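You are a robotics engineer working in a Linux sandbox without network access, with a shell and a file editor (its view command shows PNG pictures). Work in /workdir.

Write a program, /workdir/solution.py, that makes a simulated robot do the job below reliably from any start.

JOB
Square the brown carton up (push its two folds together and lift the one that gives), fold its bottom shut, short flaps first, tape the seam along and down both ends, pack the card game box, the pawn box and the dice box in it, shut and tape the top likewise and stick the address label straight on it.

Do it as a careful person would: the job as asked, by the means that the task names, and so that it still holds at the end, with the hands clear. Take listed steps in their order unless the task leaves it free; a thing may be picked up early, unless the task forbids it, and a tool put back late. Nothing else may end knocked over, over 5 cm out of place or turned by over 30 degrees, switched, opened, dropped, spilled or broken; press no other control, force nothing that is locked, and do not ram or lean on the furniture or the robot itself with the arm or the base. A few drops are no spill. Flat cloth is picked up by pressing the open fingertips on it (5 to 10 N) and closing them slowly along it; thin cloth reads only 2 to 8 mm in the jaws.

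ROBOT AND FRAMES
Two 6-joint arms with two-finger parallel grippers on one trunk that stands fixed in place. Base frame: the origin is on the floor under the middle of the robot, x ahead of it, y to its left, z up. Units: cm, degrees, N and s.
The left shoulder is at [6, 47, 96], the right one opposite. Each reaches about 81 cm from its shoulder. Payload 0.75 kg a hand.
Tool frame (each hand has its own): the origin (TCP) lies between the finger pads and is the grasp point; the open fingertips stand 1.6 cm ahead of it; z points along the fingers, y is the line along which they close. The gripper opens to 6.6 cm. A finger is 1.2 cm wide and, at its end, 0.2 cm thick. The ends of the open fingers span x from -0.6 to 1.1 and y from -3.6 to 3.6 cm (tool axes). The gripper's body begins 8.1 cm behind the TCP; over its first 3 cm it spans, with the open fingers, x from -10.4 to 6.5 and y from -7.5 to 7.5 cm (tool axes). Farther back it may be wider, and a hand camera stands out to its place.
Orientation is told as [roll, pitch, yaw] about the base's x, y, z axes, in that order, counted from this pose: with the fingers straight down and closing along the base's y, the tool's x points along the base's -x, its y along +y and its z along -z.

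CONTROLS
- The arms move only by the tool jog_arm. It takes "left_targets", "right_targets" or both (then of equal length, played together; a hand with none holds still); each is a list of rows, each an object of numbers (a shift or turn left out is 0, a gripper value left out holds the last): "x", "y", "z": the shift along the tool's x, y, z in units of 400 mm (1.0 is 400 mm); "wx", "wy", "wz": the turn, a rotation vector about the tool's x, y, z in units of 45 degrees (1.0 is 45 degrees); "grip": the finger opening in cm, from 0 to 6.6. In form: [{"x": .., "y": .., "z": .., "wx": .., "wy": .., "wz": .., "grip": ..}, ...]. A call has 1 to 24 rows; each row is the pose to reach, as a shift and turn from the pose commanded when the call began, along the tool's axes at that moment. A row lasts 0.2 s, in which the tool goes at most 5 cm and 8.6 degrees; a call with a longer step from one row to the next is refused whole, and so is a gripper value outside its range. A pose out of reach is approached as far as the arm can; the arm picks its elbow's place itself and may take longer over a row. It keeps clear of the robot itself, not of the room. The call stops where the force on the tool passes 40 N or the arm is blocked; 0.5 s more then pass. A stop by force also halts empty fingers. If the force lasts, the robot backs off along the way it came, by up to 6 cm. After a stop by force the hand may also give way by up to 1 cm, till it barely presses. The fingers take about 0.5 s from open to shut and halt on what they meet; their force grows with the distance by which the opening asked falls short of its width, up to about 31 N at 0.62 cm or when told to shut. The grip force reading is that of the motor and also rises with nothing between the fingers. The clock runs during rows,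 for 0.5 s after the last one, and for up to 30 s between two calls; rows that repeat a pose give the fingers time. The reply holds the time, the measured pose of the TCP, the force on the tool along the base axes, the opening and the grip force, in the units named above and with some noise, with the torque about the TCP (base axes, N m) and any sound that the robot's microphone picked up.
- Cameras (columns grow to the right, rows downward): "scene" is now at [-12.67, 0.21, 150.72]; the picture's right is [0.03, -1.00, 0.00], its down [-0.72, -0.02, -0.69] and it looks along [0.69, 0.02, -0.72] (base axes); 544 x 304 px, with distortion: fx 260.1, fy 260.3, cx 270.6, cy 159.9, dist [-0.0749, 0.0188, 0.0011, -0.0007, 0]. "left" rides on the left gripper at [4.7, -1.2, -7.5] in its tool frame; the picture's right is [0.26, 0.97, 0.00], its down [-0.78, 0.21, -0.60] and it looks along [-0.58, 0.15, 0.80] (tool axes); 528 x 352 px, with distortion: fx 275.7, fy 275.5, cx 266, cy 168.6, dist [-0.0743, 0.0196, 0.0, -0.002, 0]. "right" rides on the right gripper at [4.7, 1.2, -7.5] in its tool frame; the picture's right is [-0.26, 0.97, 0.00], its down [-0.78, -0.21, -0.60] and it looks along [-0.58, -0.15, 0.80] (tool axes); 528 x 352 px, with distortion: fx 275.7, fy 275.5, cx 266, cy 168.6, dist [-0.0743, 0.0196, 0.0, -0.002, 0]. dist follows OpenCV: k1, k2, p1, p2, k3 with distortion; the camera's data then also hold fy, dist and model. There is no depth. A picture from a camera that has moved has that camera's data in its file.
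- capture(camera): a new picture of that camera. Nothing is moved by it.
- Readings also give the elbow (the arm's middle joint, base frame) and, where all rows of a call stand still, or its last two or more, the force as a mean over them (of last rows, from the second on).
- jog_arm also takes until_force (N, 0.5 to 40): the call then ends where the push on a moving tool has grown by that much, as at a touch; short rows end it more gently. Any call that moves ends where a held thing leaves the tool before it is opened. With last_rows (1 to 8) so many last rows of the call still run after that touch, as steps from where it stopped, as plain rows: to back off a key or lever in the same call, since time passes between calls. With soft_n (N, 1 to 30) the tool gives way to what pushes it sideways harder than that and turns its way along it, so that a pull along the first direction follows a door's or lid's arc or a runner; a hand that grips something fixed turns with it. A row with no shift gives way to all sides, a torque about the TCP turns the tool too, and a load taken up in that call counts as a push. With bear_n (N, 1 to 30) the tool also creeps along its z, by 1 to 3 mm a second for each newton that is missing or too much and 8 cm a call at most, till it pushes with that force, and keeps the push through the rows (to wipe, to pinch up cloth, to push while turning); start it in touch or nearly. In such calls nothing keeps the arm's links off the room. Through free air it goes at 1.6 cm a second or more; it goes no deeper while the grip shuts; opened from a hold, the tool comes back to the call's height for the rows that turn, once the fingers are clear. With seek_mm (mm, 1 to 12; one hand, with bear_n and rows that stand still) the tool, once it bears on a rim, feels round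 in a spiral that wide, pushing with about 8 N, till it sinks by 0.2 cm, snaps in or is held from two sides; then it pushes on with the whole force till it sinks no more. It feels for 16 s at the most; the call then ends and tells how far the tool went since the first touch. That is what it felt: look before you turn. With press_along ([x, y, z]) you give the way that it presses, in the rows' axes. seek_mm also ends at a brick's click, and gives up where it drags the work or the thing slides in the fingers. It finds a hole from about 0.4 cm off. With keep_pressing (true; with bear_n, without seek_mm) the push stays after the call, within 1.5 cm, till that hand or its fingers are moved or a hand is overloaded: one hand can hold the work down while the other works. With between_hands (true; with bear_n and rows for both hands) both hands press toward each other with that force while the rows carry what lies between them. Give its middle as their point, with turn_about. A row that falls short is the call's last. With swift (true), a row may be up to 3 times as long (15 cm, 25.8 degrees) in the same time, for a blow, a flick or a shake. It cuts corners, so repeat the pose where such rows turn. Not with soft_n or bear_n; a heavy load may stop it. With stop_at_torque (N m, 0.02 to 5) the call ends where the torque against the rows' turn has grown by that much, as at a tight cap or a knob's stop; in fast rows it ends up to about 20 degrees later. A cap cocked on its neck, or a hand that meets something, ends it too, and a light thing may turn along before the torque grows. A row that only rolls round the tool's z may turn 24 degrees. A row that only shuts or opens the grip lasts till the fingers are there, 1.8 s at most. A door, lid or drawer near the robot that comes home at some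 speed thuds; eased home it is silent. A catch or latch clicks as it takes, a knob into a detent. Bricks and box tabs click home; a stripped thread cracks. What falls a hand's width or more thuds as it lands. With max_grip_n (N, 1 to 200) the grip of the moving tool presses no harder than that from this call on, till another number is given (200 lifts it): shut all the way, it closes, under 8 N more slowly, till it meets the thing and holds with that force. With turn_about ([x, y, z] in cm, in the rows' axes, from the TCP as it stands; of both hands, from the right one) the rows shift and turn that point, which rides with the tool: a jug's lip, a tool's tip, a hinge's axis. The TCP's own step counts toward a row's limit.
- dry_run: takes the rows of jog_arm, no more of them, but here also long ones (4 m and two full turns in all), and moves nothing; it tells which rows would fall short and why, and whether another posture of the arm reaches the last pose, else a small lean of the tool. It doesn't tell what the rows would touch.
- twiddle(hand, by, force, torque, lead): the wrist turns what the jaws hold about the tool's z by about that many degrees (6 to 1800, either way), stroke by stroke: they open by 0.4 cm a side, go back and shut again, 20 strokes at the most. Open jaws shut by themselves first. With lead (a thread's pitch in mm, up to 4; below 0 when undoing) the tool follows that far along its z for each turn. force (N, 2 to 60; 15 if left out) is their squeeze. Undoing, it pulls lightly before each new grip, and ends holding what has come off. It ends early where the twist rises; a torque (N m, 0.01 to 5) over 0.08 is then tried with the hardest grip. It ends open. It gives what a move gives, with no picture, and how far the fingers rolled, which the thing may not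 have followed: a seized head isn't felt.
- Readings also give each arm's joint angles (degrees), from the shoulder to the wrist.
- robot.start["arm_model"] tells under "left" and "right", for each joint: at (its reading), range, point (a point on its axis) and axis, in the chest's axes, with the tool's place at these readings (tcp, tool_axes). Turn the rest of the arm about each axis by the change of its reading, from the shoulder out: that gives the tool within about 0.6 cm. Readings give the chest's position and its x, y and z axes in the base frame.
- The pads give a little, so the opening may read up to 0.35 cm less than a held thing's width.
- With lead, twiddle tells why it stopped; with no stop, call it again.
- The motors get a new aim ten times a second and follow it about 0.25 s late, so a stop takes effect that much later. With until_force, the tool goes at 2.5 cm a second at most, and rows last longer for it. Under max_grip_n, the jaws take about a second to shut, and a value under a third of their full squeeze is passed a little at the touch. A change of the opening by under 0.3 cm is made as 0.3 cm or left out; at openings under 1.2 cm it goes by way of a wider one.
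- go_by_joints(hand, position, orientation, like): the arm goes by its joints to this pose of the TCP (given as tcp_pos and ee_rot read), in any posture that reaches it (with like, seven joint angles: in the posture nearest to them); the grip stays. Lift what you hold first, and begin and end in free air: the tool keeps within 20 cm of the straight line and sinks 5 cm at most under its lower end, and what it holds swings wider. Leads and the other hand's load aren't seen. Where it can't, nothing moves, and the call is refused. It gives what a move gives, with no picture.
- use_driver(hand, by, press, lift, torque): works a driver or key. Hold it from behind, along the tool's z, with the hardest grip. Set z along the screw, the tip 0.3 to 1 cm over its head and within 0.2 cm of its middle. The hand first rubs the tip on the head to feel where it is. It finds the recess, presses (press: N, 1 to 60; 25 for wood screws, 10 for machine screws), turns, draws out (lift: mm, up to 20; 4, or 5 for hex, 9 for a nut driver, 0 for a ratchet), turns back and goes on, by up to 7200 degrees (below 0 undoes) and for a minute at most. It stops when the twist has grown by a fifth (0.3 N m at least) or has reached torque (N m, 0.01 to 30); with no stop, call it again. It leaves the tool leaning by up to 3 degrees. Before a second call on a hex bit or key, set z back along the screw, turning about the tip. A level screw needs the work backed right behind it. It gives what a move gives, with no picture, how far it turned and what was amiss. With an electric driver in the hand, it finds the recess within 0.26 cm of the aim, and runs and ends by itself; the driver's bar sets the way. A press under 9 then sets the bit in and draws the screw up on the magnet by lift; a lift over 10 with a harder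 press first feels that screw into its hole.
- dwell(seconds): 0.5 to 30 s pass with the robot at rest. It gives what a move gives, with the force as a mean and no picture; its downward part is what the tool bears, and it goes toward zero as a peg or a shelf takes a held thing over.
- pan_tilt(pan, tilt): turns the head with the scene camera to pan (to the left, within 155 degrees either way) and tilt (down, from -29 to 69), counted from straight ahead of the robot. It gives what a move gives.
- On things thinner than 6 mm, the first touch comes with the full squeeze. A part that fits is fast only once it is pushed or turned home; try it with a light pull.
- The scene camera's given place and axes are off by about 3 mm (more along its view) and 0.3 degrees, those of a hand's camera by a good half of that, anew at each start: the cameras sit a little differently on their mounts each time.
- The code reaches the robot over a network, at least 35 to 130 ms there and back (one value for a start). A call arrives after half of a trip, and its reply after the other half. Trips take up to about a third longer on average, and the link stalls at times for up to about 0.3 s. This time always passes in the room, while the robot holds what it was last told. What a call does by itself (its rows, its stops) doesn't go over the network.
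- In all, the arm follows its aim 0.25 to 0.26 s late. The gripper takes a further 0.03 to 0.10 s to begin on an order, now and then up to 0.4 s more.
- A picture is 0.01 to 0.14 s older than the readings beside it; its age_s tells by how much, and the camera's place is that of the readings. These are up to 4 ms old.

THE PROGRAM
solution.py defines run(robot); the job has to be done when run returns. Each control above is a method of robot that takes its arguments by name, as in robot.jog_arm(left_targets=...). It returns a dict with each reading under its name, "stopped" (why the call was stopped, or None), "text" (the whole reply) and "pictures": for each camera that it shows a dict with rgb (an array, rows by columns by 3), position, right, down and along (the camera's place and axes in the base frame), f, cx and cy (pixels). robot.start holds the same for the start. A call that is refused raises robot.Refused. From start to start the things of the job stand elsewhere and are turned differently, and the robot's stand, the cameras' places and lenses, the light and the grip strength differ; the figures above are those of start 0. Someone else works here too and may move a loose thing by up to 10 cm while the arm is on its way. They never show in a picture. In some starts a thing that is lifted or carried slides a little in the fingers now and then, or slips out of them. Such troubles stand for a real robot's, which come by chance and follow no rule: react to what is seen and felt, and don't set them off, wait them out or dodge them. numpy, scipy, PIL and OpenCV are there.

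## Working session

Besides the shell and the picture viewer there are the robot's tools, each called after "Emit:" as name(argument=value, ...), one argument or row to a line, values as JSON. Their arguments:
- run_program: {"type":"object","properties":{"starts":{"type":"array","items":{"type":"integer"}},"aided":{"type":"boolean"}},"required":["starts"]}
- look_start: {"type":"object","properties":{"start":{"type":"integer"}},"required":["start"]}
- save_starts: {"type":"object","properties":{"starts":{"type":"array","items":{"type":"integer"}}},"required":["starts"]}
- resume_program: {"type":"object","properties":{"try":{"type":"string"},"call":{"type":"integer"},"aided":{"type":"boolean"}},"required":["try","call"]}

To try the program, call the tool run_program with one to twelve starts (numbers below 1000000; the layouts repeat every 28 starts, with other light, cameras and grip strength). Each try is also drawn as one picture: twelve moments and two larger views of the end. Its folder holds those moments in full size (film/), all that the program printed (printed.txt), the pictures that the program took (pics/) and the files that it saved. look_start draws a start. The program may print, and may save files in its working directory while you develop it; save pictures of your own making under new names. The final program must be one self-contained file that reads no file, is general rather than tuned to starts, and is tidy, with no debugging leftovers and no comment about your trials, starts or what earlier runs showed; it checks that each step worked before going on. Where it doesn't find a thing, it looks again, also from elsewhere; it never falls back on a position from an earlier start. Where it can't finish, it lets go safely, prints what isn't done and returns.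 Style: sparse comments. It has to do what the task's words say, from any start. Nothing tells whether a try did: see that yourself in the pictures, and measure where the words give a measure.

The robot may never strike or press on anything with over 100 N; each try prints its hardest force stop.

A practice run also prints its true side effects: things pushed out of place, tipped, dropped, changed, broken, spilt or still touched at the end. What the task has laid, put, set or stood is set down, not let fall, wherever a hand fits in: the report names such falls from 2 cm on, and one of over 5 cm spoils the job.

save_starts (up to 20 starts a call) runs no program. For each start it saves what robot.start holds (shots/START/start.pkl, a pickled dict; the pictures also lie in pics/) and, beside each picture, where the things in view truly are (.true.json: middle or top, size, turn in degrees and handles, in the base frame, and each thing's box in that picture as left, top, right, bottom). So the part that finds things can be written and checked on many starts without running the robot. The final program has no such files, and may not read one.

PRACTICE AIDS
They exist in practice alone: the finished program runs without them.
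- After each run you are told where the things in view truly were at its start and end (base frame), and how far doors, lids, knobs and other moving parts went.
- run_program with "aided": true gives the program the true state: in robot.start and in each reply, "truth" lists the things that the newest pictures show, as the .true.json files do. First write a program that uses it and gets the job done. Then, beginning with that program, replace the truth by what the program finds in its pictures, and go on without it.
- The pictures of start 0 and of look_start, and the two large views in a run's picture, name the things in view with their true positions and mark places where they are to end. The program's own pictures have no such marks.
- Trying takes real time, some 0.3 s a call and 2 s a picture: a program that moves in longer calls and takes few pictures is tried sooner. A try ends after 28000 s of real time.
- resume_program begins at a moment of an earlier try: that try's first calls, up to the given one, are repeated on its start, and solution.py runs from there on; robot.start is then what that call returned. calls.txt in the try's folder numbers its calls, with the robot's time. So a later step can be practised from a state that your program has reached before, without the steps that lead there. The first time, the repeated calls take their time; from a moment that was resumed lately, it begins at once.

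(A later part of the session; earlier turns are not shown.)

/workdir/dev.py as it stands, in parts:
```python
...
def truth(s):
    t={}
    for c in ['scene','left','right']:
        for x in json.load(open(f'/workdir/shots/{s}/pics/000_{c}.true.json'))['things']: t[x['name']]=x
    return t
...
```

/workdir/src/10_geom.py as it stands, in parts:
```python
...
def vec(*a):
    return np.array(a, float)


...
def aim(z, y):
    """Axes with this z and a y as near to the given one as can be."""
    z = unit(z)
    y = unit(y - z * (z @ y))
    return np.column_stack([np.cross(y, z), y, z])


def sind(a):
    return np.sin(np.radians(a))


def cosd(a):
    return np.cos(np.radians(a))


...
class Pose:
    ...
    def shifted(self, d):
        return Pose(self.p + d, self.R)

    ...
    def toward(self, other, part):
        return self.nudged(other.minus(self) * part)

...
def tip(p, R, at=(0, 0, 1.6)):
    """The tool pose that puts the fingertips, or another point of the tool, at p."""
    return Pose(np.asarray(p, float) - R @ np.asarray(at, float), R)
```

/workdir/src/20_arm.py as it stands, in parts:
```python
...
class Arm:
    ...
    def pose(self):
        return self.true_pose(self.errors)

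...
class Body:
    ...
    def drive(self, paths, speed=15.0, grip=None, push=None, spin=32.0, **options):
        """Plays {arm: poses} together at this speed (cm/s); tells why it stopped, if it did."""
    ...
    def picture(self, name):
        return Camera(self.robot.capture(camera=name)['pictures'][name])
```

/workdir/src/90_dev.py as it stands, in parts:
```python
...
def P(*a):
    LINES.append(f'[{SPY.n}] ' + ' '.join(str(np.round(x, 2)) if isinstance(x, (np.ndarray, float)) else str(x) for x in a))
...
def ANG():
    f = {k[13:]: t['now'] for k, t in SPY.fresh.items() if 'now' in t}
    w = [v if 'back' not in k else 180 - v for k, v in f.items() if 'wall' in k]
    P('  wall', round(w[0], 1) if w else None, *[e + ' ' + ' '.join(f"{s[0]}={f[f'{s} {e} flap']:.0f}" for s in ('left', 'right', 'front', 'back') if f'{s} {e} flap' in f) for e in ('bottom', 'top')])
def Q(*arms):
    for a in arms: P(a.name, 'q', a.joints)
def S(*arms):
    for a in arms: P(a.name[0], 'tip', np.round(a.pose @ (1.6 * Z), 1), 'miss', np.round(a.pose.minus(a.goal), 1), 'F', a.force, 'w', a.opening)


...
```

```bash
cd /workdir && ./lg | cut -c1-110 && ./see 3 1 3
```

```text
runs/021_start0
[33] l tip [46.1 -5.7 77.6] miss [ 0.2  0.5 -0.2 -0.1 -0.2 -0.2] F [-6.4  8.8  1.4] w 5.0
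[33] r tip [ 43.9 -24.3  92.9] miss [ 0.6 -0.3  0.4 -0.1  0.4  0.2] F [4.1 1.4 1.9] w 6.59
[33]   wall 96.0 bottom l=0 f=0 b=0 top l=0 f=0 b=0
[33]   T bc left wall centre=[46.8, -6.0, 85.9] now=96.0 axis=[-0.99, 0.11, 0.0]
[34] l tip [48.8 -3.7 77.6] miss [ 0.  -0.6  2.1  2.6  1.8 -0.2] F [ 2.6 10.1 -0.2] w 5.0
[34] r tip [ 45.4 -21.9  92.4] miss [-0.8  0.6 -2.   0.5 -1.3  0. ] F [ -7.6 -12.2  14.5] w 6.59
[34]   wall 106.1 bottom l=0 f=0 b=0 top l=0 f=0 b=0
[34]   T bc left wall centre=[49.0, -5.1, 86.1] now=106.1 axis=[-0.99, 0.16, 0.0]
[35]   wall 107.9 bottom l=-0 f=1 b=0 top l=-0 f=0 b=0
[37] r tip [ 45.1 -16.4  90.3] miss [-0.4  0.6  0.4 -0.2  0.4 -0.6] F [-4.6 -3.5  2.2] w 6.59
[37]   wall 121.8 bottom l=-0 r=-0 f=1 b=0 top f=0 b=0
[37]   T bc left wall centre=[47.6, -2.1, 83.0] now=121.8 axis=[-0.99, 0.11, 0.0]
[38] r tip [ 45.3 -13.4  88. ] miss [-0.3  0.5  0.2 -0.4  0.1 -0.5] F [-4.9 -6.3  4.7] w 6.59
[38]   wall 135.0 bottom l=-0 r=-0 f=1 b=0 top f=0 b=0
[38]   T bc left wall centre=[47.8, -0.6, 81.8] now=135.0 axis=[-0.99, 0.11, 0.0]
[39] r tip [ 46.7 -11.5  87.9] miss [ 0.8 -1.4 -1.1  0.7 -0.2  2.2] F [-11.7 -11.8  25.3] w 6.59
[39]   wall 135.0 bottom l=-0 r=-0 f=1 b=0 top f=0 b=0
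[39]   T bc left wall centre=[49.2, 1.3, 81.8] now=135.0 axis=[-0.99, 0.12, 0.0]
[41]   wall 88.4 bottom r=0 f=1 b=0 top r=0 b=0
[42]   wall 83.1 bottom l=-0 r=0 b=0 top r=0 b=0
[43]   wall 83.1 bottom l=-0 r=0 b=0 top r=0 b=0
[44]   wall 83.1 bottom l=-0 r=0 b=0 top r=0 b=0
[44]   T bc left wall centre=[47.5, -6.7, 84.2] now=83.1 axis=[-0.99, 0.11, 0.0]
[45] real time 39.92
```

```bash
cd /workdir
cat > src/40_carton.py <<'E'


LONG, WIDE, HIGH, FLAP, CARD = 22.0, 16.0, 10.0, 8.0, 0.4
SIDES = ('front', 'back', 'left', 'right')
TOP, BOTTOM = 1, -1


class Carton:
    """Its frame lies in the middle of the tube: x along the long walls, z toward the top."""

    def __init__(self, pose, angle, flaps=None):
        self.pose, self.angle = pose, angle
        self.flaps = dict(flaps or {(side, end): 0.0 for side in SIDES for end in (TOP, BOTTOM)})

    def wall(self, side):
        """Middle of the wall's inner face, half its length, its direction and its outward normal."""
        slant = vec(-cosd(self.angle), sind(self.angle), 0)
        if side in ('front', 'back'):
            sign = 1 if side == 'back' else -1
            return sign * slant * WIDE / 2, LONG / 2, X, sign * Y
        sign = 1 if side == 'left' else -1
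        return sign * X * LONG / 2, WIDE / 2, slant, sign * np.cross(slant, Z)

    def flap(self, side, end, angle=None):
        """Middle of the flap's hinge, the way to its free edge and its outward normal."""
        middle, half, _, normal = self.wall(side)
        angle = self.flaps[side, end] if angle is None else angle
        hinge = middle + normal * CARD / 2 + end * Z * (HIGH / 2 + (0.04 if half > WIDE / 2 else -0.3))
        return hinge, end * Z * cosd(angle) - normal * sind(angle), normal * cosd(angle) + end * Z * sind(angle)
E
cat >> src/90_dev.py <<'E'


def true_carton(job=None, fresh=None):
    f = {k[13:]: t for k, t in (fresh or SPY.fresh).items() if k.startswith('brown carton ') and 'now' in t}
    w = [t['now'] if 'back' not in k else 180 - t['now'] for k, t in f.items() if 'wall' in k]
    c = Carton(Pose(), w[0]); a, b = [], []
    old = {k[13:]: t for k, t in SPY.truth.items() if k.startswith('brown carton ') and 'flap' in k} if not fresh else {}
    for k, t in {**old, **f}.items():
        if 'flap' in k: c.flaps[k.split()[0], TOP if 'top' in k else BOTTOM] = t['now']
    for k, t in f.items():
        side = k.split()[0]
        if 'wall' in k: m, _, _, n = c.wall(side); a.append(m + 0.2 * n); b.append(t['centre'])
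        else:
            h, d, _ = c.flap(side, TOP if 'top' in k else BOTTOM); a += [h, h + 4 * d]; b += [t['pivot'], t['centre']]
    a, b = np.array(a), np.array(b)
    R = Rotation.align_vectors(b - b.mean(0), a - a.mean(0))[0].as_matrix()
    c.pose = Pose(b.mean(0) - R @ a.mean(0), R); c.fit = np.abs(c.pose @ a - b).max()
    if job is not None: c.pose = c.pose.shifted(true_offset(job))
    return c
def true_offset(job):
    t = SPY.truth['packing board']['centre']
    return np.r_[job.board.p[:2] - t[:2], 0]
def TC(job, look=True):
    if look: job.picture('scene')
    try: c = true_carton(job)
    except Exception as e: P('no carton truth', e); return job.__dict__.get('carton')
    P('  carton', c.pose.p, 'x', c.pose.R[:, 0], 'z', c.pose.R[:, 2], 'fit', round(c.fit, 2)); ANG()
    return c
E
cat > exp/b.py <<'E'
def experiment(j):
    L, R = j.left, j.right
    c = TC(j)
    def hands(K, gap, swing):
        out = {}
        for arm, side in ((L, 'left'), (R, 'right')):
            m, _, t, n = c.wall(side)
            z = -n * cosd(swing) - t * sind(swing)
            out[arm] = K @ tip(m + n * (CARD + gap + 0.55 * abs(sind(swing))), aim(z, Z * arm.side))
        return out
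    def path(*items): 
        hs = [hands(*i) for i in items]
        return {a: [h[a] for h in hs] for a in (L, R)}
    K = c.pose
    j.drive(path((K.shifted(10 * Z), 4, 35), (K, 3, 28)), grip=6.6); S(L, R); Q(L, R)
    u = K.R @ X
    j.drive(path((K, 0, 28)), speed=4, push={L: -7 * u, R: 7 * u}); S(L, R); TC(j)
    B = j.board
    end = B @ Pose((-4, 4, 13.05), np.column_stack([Y, X, -Z]))
    up = K.shifted(9 * Z)
    j.drive(path((up, 0, 20)), speed=8, push={L: -7 * u, R: 7 * u}); S(L, R); TC(j)
    j.drive(path((up.toward(end.shifted(4 * Z), 0.5), 0, 0), (end.shifted(4 * Z), 0, -15)), speed=8, push={L: -7 * u, R: 7 * u}); S(L, R); TC(j); Q(L, R)
    j.drive(path((end, 0, -15)), speed=4, push={L: -7 * u, R: 7 * u}); S(L, R); TC(j)
    j.drive(path((end, 0.5, -15), (end, 4, -15)), speed=4); S(L, R); TC(j)
    j.robot.dwell(seconds=2); TC(j)
E
./mk exp/b.py 021_start0 45
```

```text
Traceback (most recent call last):
  File "solution.py", line 622, in run
    experiment(job)
    ~~~~~~~~~~^^^^^
  File "solution.py", line 671, in experiment
    K = c.pose
        ^^^^^^
AttributeError: 'NoneType' object has no attribute 'pose'

[46] real time 0.03
 time 1
```

```bash
cd /workdir && ls && cat mk lg see && wc -l src/*.py exp/*.py
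```

```text
__pycache__
dev.py
dry.py
exp
lg
mk
mont.py
old
pics
runs
see
shots
solution.py
src
start0
t_cal.py
t_fit.py
t_fit2.py
t_grid.py
t_gun.py
tmp
#!/bin/bash
# mk exp.py [run call]
cd /workdir; { cat src/[1-9]*.py; if [ -n "$2" ]; then echo "RESUME = ('$2', $3)"; else echo "RESUME = None"; fi; cat $1; } > solution.py; python3 -m py_compile solution.py
[ -n "$2" ] && [ -z "$NODRY" ] && python3 dry.py
#!/bin/bash
cd /workdir; D=$(ls -d runs/* | tail -1); echo $D; cat $D/log.txt
#!/bin/bash
# see [cols scale]: montage of the last run's pictures
cd /workdir; D=$(ls -d runs/* | tail -1); python3 mont.py tmp/m.png ${1:-3} ${2:-1} $(ls $D/pics/*.png | grep -v '/000_' | tail -${3:-12})
  172 src/10_geom.py
  204 src/20_arm.py
   95 src/30_board.py
   29 src/40_carton.py
   46 src/50_job.py
  110 src/90_dev.py
   20 exp/a.py
   25 exp/b.py
   16 exp/id.py
  717 total
```

```bash
cd /workdir && cat src/10_geom.py src/20_arm.py
```

```text
"""Squares a carton, tapes its bottom, packs it, tapes its top and labels it. Units: cm, degrees."""
import copy

import cv2
import numpy as np
from scipy.optimize import least_squares
from scipy.spatial.transform import Rotation

X, Y, Z = np.eye(3)
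DOWN = np.diag([-1.0, 1.0, -1.0])
TABLE = 75.9


class Failed(Exception):
    pass


def vec(*a):
    return np.array(a, float)


def unit(v):
    return np.asarray(v, float) / np.linalg.norm(v)


def turn(w):
    return cv2.Rodrigues(np.radians(np.asarray(w, float)))[0]


def turn_of(R):
    return Rotation.from_matrix(R).as_rotvec(degrees=True)


def from_rpy(angles):
    return Rotation.from_euler('xyz', angles, degrees=True).as_matrix() @ DOWN


def to_rpy(R):
    return Rotation.from_matrix(R @ DOWN).as_euler('xyz', degrees=True)


def aim(z, y):
    """Axes with this z and a y as near to the given one as can be."""
    z = unit(z)
    y = unit(y - z * (z @ y))
    return np.column_stack([np.cross(y, z), y, z])


def sind(a):
    return np.sin(np.radians(a))


def cosd(a):
    return np.cos(np.radians(a))


def wrap(a, period=360):
    return (a + period / 2) % period - period / 2


class Pose:
    def __init__(self, p=(0, 0, 0), R=np.eye(3)):
        self.p, self.R = np.array(p, float), np.array(R, float)

    def __matmul__(self, other):
        if isinstance(other, Pose):
            return Pose(self.p + self.R @ other.p, self.R @ other.R)
        return self.p + np.asarray(other, float) @ self.R.T

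    def inv(self):
        return Pose(-self.R.T @ self.p, self.R.T)

    def shifted(self, d):
        return Pose(self.p + d, self.R)

    def turned(self, w, about=None):
        about = self.p if about is None else about
        return Pose(about + turn(w) @ (self.p - about), turn(w) @ self.R)

    def nudged(self, x):
        return Pose(self.p + x[3:6], turn(x[:3]) @ self.R)

    def minus(self, other):
        return np.r_[turn_of(self.R @ other.R.T), self.p - other.p]

    def toward(self, other, part):
        return self.nudged(other.minus(self) * part)

    @property
    def yaw(self):
        return np.degrees(np.arctan2(self.R[1, 0], self.R[0, 0]))


def flat_pose(x, y, yaw, z=TABLE):
    return Pose((x, y, z), turn(Z * yaw))


class Camera:
    def __init__(self, picture):
        self.rgb = np.asarray(picture['rgb'])
        self.image = self.rgb.astype(np.float32)
        axes = np.column_stack([picture[k] for k in ('right', 'down', 'along')])
        self.pose = Pose(picture['position'], Rotation.from_matrix(axes).as_matrix())
        self.f = vec(picture['f'], picture.get('fy', picture['f']))
        self.centre = vec(picture['cx'], picture['cy'])
        self.dist = np.array(picture.get('dist', np.zeros(5)), float)

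    def at(self, pose):
        other = copy.copy(self)
        other.pose = pose
        return other

    def project(self, points):
        c = (points - self.pose.p) @ self.pose.R
        depth = np.maximum(c[..., 2], 1e-3)
        x, y = c[..., 0] / depth, c[..., 1] / depth
        k1, k2, p1, p2, k3 = self.dist
        r2 = np.minimum(x * x + y * y, 2.5)
        gain = 1 + r2 * (k1 + r2 * (k2 + r2 * k3))
        u = x * gain + 2 * p1 * x * y + p2 * (r2 + 2 * x * x)
        v = y * gain + 2 * p2 * x * y + p1 * (r2 + 2 * y * y)
        return np.clip(np.stack([u, v], -1) * self.f + self.centre, -3000, 3000)

    def rays(self, pixels):
        K = np.array([[self.f[0], 0, self.centre[0]], [0, self.f[1], self.centre[1]], [0, 0, 1]])
        flat = cv2.undistortPoints(np.asarray(pixels, float).reshape(-1, 1, 2), K, self.dist).reshape(-1, 2)
        return np.c_[flat, np.ones(len(flat))] @ self.pose.R.T

    def on_level(self, pixels, z):
        rays = self.rays(pixels)
        return self.pose.p + rays * (z - self.pose.p[2]) / rays[:, 2:]

    def pixels(self, uv, image=None):
        """Values at these pixels; not a number outside the picture."""
        image = self.image if image is None else image
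        uv = np.asarray(uv, np.float32)
        flat = uv.reshape(-1, 2)
        padded = np.resize(flat, (len(flat) // 1024 + 1, 1024, 2))
        out = cv2.remap(image, padded, None, cv2.INTER_LINEAR, borderMode=cv2.BORDER_CONSTANT,
                        borderValue=(np.nan,) * 4)
        return out.reshape(-1, *image.shape[2:])[:len(flat)].reshape(*uv.shape[:-1], *image.shape[2:])

    def sample(self, points, image=None):
        return self.pixels(self.project(points), image)

    def across(self, points, tangents, reach, half=0.4):
        """Colour profiles across lines, in half pixels from their left to their right as seen."""
        uv = self.project(points)
        along = self.project(points + tangents * half) - uv
        normal = np.c_[-along[:, 1], along[:, 0]] / (np.linalg.norm(along, axis=1, keepdims=True) + 1e-9)
        steps = np.arange(-reach, reach + 0.01, 0.5)[None, :, None] * normal[:, None]
        profiles = sum(self.pixels((uv + k * along)[:, None] + steps) for k in (-1, -0.5, 0, 0.5, 1)) / 5
        return uv, normal, profiles


def peaks(response):
    """Offset (pixels from the middle) and height of each profile's best inner peak."""
    response = np.nan_to_num(response)
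    rows, best = np.arange(len(response)), response.argmax(1)
    inner = np.clip(best, 1, response.shape[1] - 2)
    a, b, c = (response[rows, inner + k] for k in (-1, 0, 1))
    fine = np.clip(0.5 * (a - c) / (a - 2 * b + c - 1e-9), -0.5, 0.5)
    return (inner + fine - (response.shape[1] - 1) / 2) / 2, np.where(best == inner, b, 0)


def saturation(rgb):
    return (rgb.max(-1) - rgb.min(-1)) / (rgb.max(-1) + 5)


def tip(p, R, at=(0, 0, 1.6)):
    """The tool pose that puts the fingertips, or another point of the tool, at p."""
    return Pose(np.asarray(p, float) - R @ np.asarray(at, float), R)


JOINTS = [0, 1, 3, 4, 5, 6]
# Degrees by which a joint trails: by friction alone, and per kg m of load by friction and by giving way.
LAG = vec(0.17, 0.27, 0.25, 0.22, 0.18, 0.28)
LOAD_LAG = vec(0.0, 0.8, 0.7, 2.0, 1.0, 1.0)
SAG = vec(3.0, 1.35, 1.35, 4.0, 3.0, 4.0)
STIFFNESS = vec(1.05, 4.6, 4.0, 0.6, 1.1, 0.18)  # N m per degree
# Joint offsets, then the camera's turn and shift on its mount, then the shift of the arm's foot.
CALIBRATION_SPREAD = np.r_[[2.5] * 6, [0.2] * 3, [0.2] * 3, 0.7, 0.7, 0.15]


class Arm:
    """Kinematics of one arm, with what pictures of the board have told about its errors."""

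    def __init__(self, name, start):
        model, chest = start['arm_model'][name], np.array(start['chest position'], float)
        self.name, self.side = name, 1 if name == 'left' else -1
        self.home = np.array(model['at'])[JOINTS]
        self.limits = np.array(model['range'])[JOINTS]
        self.points = np.array(model['point'])[JOINTS] + chest
        self.axes = np.array([unit(model['axis'][j]) for j in JOINTS])
        self.tool = Pose(model['tcp'] + chest, Rotation.from_matrix(np.array(model['tool_axes']).T).as_matrix())
        self.errors = np.zeros(len(CALIBRATION_SPREAD))
        self.doubt = np.diag(CALIBRATION_SPREAD ** 2)
        self.load = (0.0, np.zeros(3))
        self.trim = np.zeros(6)
        self.read(start)
        self.mount = self.reading.inv() @ Camera(start['pictures'][name]).pose
        self.restart()

    def read(self, reply):
        self.reading = Pose(reply[self.name + '_tcp_pos'], from_rpy(reply[self.name + '_ee_rot']))
        self.joints = np.array(reply[self.name + '_joint angles'])[JOINTS]
        self.force = np.array(reply[self.name + '_ft_force'])
        self.opening = reply[self.name + '_gripper_width']

    def restart(self, command=None):
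        self.command = self.reading if command is None else command
        self.goal, self.goal_joints = self.pose, self.joints + self.errors[:6]
        self.lead, self.push = np.zeros(6), np.zeros(3)

    def chain(self, q):
        R, t, points, axes = np.eye(3), np.zeros(3), [], []
        for point, axis, angle in zip(self.points, self.axes, q - self.home):
            points.append(R @ point + t)
            axes.append(R @ axis)
            step = turn(axis * angle)
            t, R = t + R @ (point - step @ point), R @ step
        return Pose(t, R) @ self.tool, np.array(points), np.array(axes)

    def solve(self, pose, q, rounds=30):
        """True joint angles near q for this pose, and how far they miss it."""
        pose = pose.shifted(-self.errors[12:])
        low, high = self.limits.T + self.errors[:6] + [[2], [-2]]
        for _ in range(rounds):
            now, points, axes = self.chain(q)
            miss = np.r_[pose.p - now.p, 20 * cv2.Rodrigues(pose.R @ now.R.T)[0].ravel()]
            if np.linalg.norm(miss) < 0.01:
                break
            J = np.vstack([np.cross(axes, now.p - points).T, 20 * axes.T])
            step = np.degrees(J.T @ np.linalg.solve(J @ J.T + 0.3 * np.eye(6), miss))
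            q = np.clip(q + step / max(1, np.abs(step).max() / 20), low, high)
        return q, np.linalg.norm(miss)

    def true_pose(self, errors):
        change = self.chain(self.joints + errors[:6])[0].minus(self.chain(self.joints)[0])
        return self.reading.nudged(change).shifted(errors[12:])

    @property
    def pose(self):
        return self.true_pose(self.errors)

    @property
    def eye(self):
        return self.mount.nudged(self.errors[6:12])

    def camera_pose(self, errors=None):
        errors = self.errors if errors is None else errors
        return self.true_pose(errors) @ self.mount.nudged(errors[6:12])

    def learn(self, seen, spread):
        """Kalman update with a camera pose measured on the board."""
        noise = spread + np.diag(np.repeat([0.15, 0.08], 3) ** 2)
        errors = self.errors.copy()
        for _ in range(2):
            guess = self.camera_pose(errors)
            H = np.array([self.camera_pose(errors + 0.1 * e).minus(guess) * 10 for e in np.eye(len(errors))]).T
            gain = self.doubt @ H.T @ np.linalg.inv(H @ self.doubt @ H.T + noise)
            errors = self.errors + gain @ (seen.minus(guess) + H @ (errors - self.errors))
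        change = errors - self.errors
        self.errors, self.doubt = errors, self.doubt - gain @ H @ self.doubt
        self.goal_joints = self.goal_joints + change[:6]
        self.goal = self.chain(self.goal_joints)[0].shifted(errors[12:])

    def levers(self, q):
        tool, points, axes = self.chain(q)
        return np.cross(axes, tool @ Z - points) / 100

    def torques(self, q):
        """What the weight of the arm and its load puts on each joint (kg m)."""
        tool, points, axes = self.chain(q)
        masses = ((0.8, 0.35 * points[1] + 0.65 * points[2], 2), (0.75, (points[2] + tool @ (-20 * Z)) / 2, 3),
                  (0.8, tool @ (-11 * Z), 6), (self.load[0], tool @ self.load[1], 6))
        return sum(mass * np.cross(axes, at - points)[:, 2] * (np.arange(6) < joints) for mass, at, joints in masses) / -100

    def plan(self, poses, pushes):
        """For each pose and push (N) the joint angles, the side of their friction, and the pose to command."""
        q, lead, steps = self.goal_joints, self.lead, []
        for pose, push in zip(poses, pushes):
            after, miss = self.solve(pose, q)
            if miss > 1.5:
                raise Failed(f'the {self.name} hand cannot reach {np.round(pose.p)}')
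            torques = self.torques(after)
            q, lead = after, np.clip(lead + 6 * (after - q), -1, 1)
            ahead = lead * (LAG + LOAD_LAG * np.abs(torques)) - SAG * torques + self.trim
            ahead = ahead + self.levers(q) @ push / STIFFNESS
            steps.append((pose, push, q, lead, self.chain(q - self.errors[:6] + ahead)[0]))
        return steps

    def row(self, command, grip):
        local = self.command.inv() @ command
        values = np.r_[local.p / 40, turn_of(local.R) / 45]
        row = dict(zip(('x', 'y', 'z', 'wx', 'wy', 'wz'), map(float, values)))
        return row if grip is None else dict(row, grip=float(grip))


class Body:
    """Both arms and the cameras, moved along paths of true poses."""

    def __init__(self, robot):
        self.robot = robot
        self.left, self.right = Arm('left', robot.start), Arm('right', robot.start)

    def take(self, reply):
        self.left.read(reply)
        self.right.read(reply)
        return reply

    def drive(self, paths, speed=15.0, grip=None, push=None, spin=32.0, **options):
        """Plays {arm: poses} together at this speed (cm/s); tells why it stopped, if it did."""
        fine, ramp = {arm: [arm.goal] for arm in paths}, 0
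        pushes = {arm: np.zeros(3) if push is None else push.get(arm, np.zeros(3)) for arm in paths}
        change = max(np.linalg.norm(pushes[arm] - arm.push) for arm in paths)
        for k in range(max(map(len, paths.values()))):
            legs = {arm: (fine[arm][-1], poses[min(k, len(poses) - 1)]) for arm, poses in paths.items()}
            gaps = [b.minus(a) for a, b in legs.values()]
            count = max(max(np.linalg.norm(g[3:]) / speed, np.linalg.norm(g[:3]) / spin) for g in gaps)
            count = max(1, int(np.ceil(max(count / 0.2, 0 if k else change / 2.5) - 1e-6)))
            ramp = ramp or count
            for arm, (a, b) in legs.items():
                fine[arm] += [a.toward(b, (i + 1) / count) for i in range(count)]
        plans = {arm: arm.plan(poses[1:], [arm.push + (pushes[arm] - arm.push) * min(1, i / ramp)
                                           for i in range(1, len(poses))]) for arm, poses in fine.items()}
        grips = grip if isinstance(grip, dict) else dict.fromkeys(paths, grip)
        for first in range(0, len(next(iter(plans.values()))), 24):
            parts = {arm: steps[first:first + 24] for arm, steps in plans.items()}
            rows = {arm.name + '_targets': [arm.row(step[-1], grips.get(arm)) for step in part]
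                    for arm, part in parts.items()}
            reply = self.take(self.robot.jog_arm(**rows, **options))
            for arm, part in parts.items():
                arm.goal, arm.push, arm.goal_joints, arm.lead, arm.command = part[-1]
                if reply['stopped']:
                    arm.restart()
            if reply['stopped']:
                return reply['stopped']
        return None

    def move(self, arm, *poses, **options):
        return self.drive({arm: poses}, **options)

    def settle(self, *arms, within=0.2, tries=2):
        """Trims the command until the readings are at the goal; for free air only."""
        for _ in range(tries):
            misses = {arm: arm.goal.minus(arm.pose) for arm in arms}
            off = [arm for arm, m in misses.items() if np.linalg.norm(m * np.repeat([0.2, 1], 3)) > within]
            if not off:
                return
            for arm in off:
                miss = arm.goal_joints - arm.joints - arm.errors[:6]
                miss[np.abs(miss) < 0.12] = 0
                arm.trim = np.clip(arm.trim + 0.7 * miss * (np.abs(arm.lead) == 1), -1.5, 1.5)
                arm.lead = np.where(miss == 0, arm.lead, np.sign(miss))
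            self.drive({arm: [arm.goal] for arm in off})

    def grip(self, arm, opening, **options):
        row = arm.row(arm.command, opening)
        return self.take(self.robot.jog_arm(**{arm.name + '_targets': [row] * 3}, **options))['stopped']

    def jump(self, arm, pose, like=None):
        """Goes by the joints, which also makes the commanded pose known."""
        q, _ = arm.solve(pose, arm.goal_joints if like is None else like, rounds=100)
        q = q - arm.errors[:6]
        command = arm.chain(q)[0]
        reply = self.take(self.robot.go_by_joints(hand=arm.name, position=command.p.tolist(),
                                                  orientation=to_rpy(command.R).tolist(),
                                                  like=np.insert(q, 2, 0).tolist()))
        arm.restart(None if reply['stopped'] else command)
        if reply['stopped']:
            raise Failed(f'the {arm.name} arm was stopped: {reply["stopped"]}')
        arm.goal, arm.goal_joints = pose, q + arm.errors[:6]

    def picture(self, name):
        return Camera(self.robot.capture(camera=name)['pictures'][name])
```

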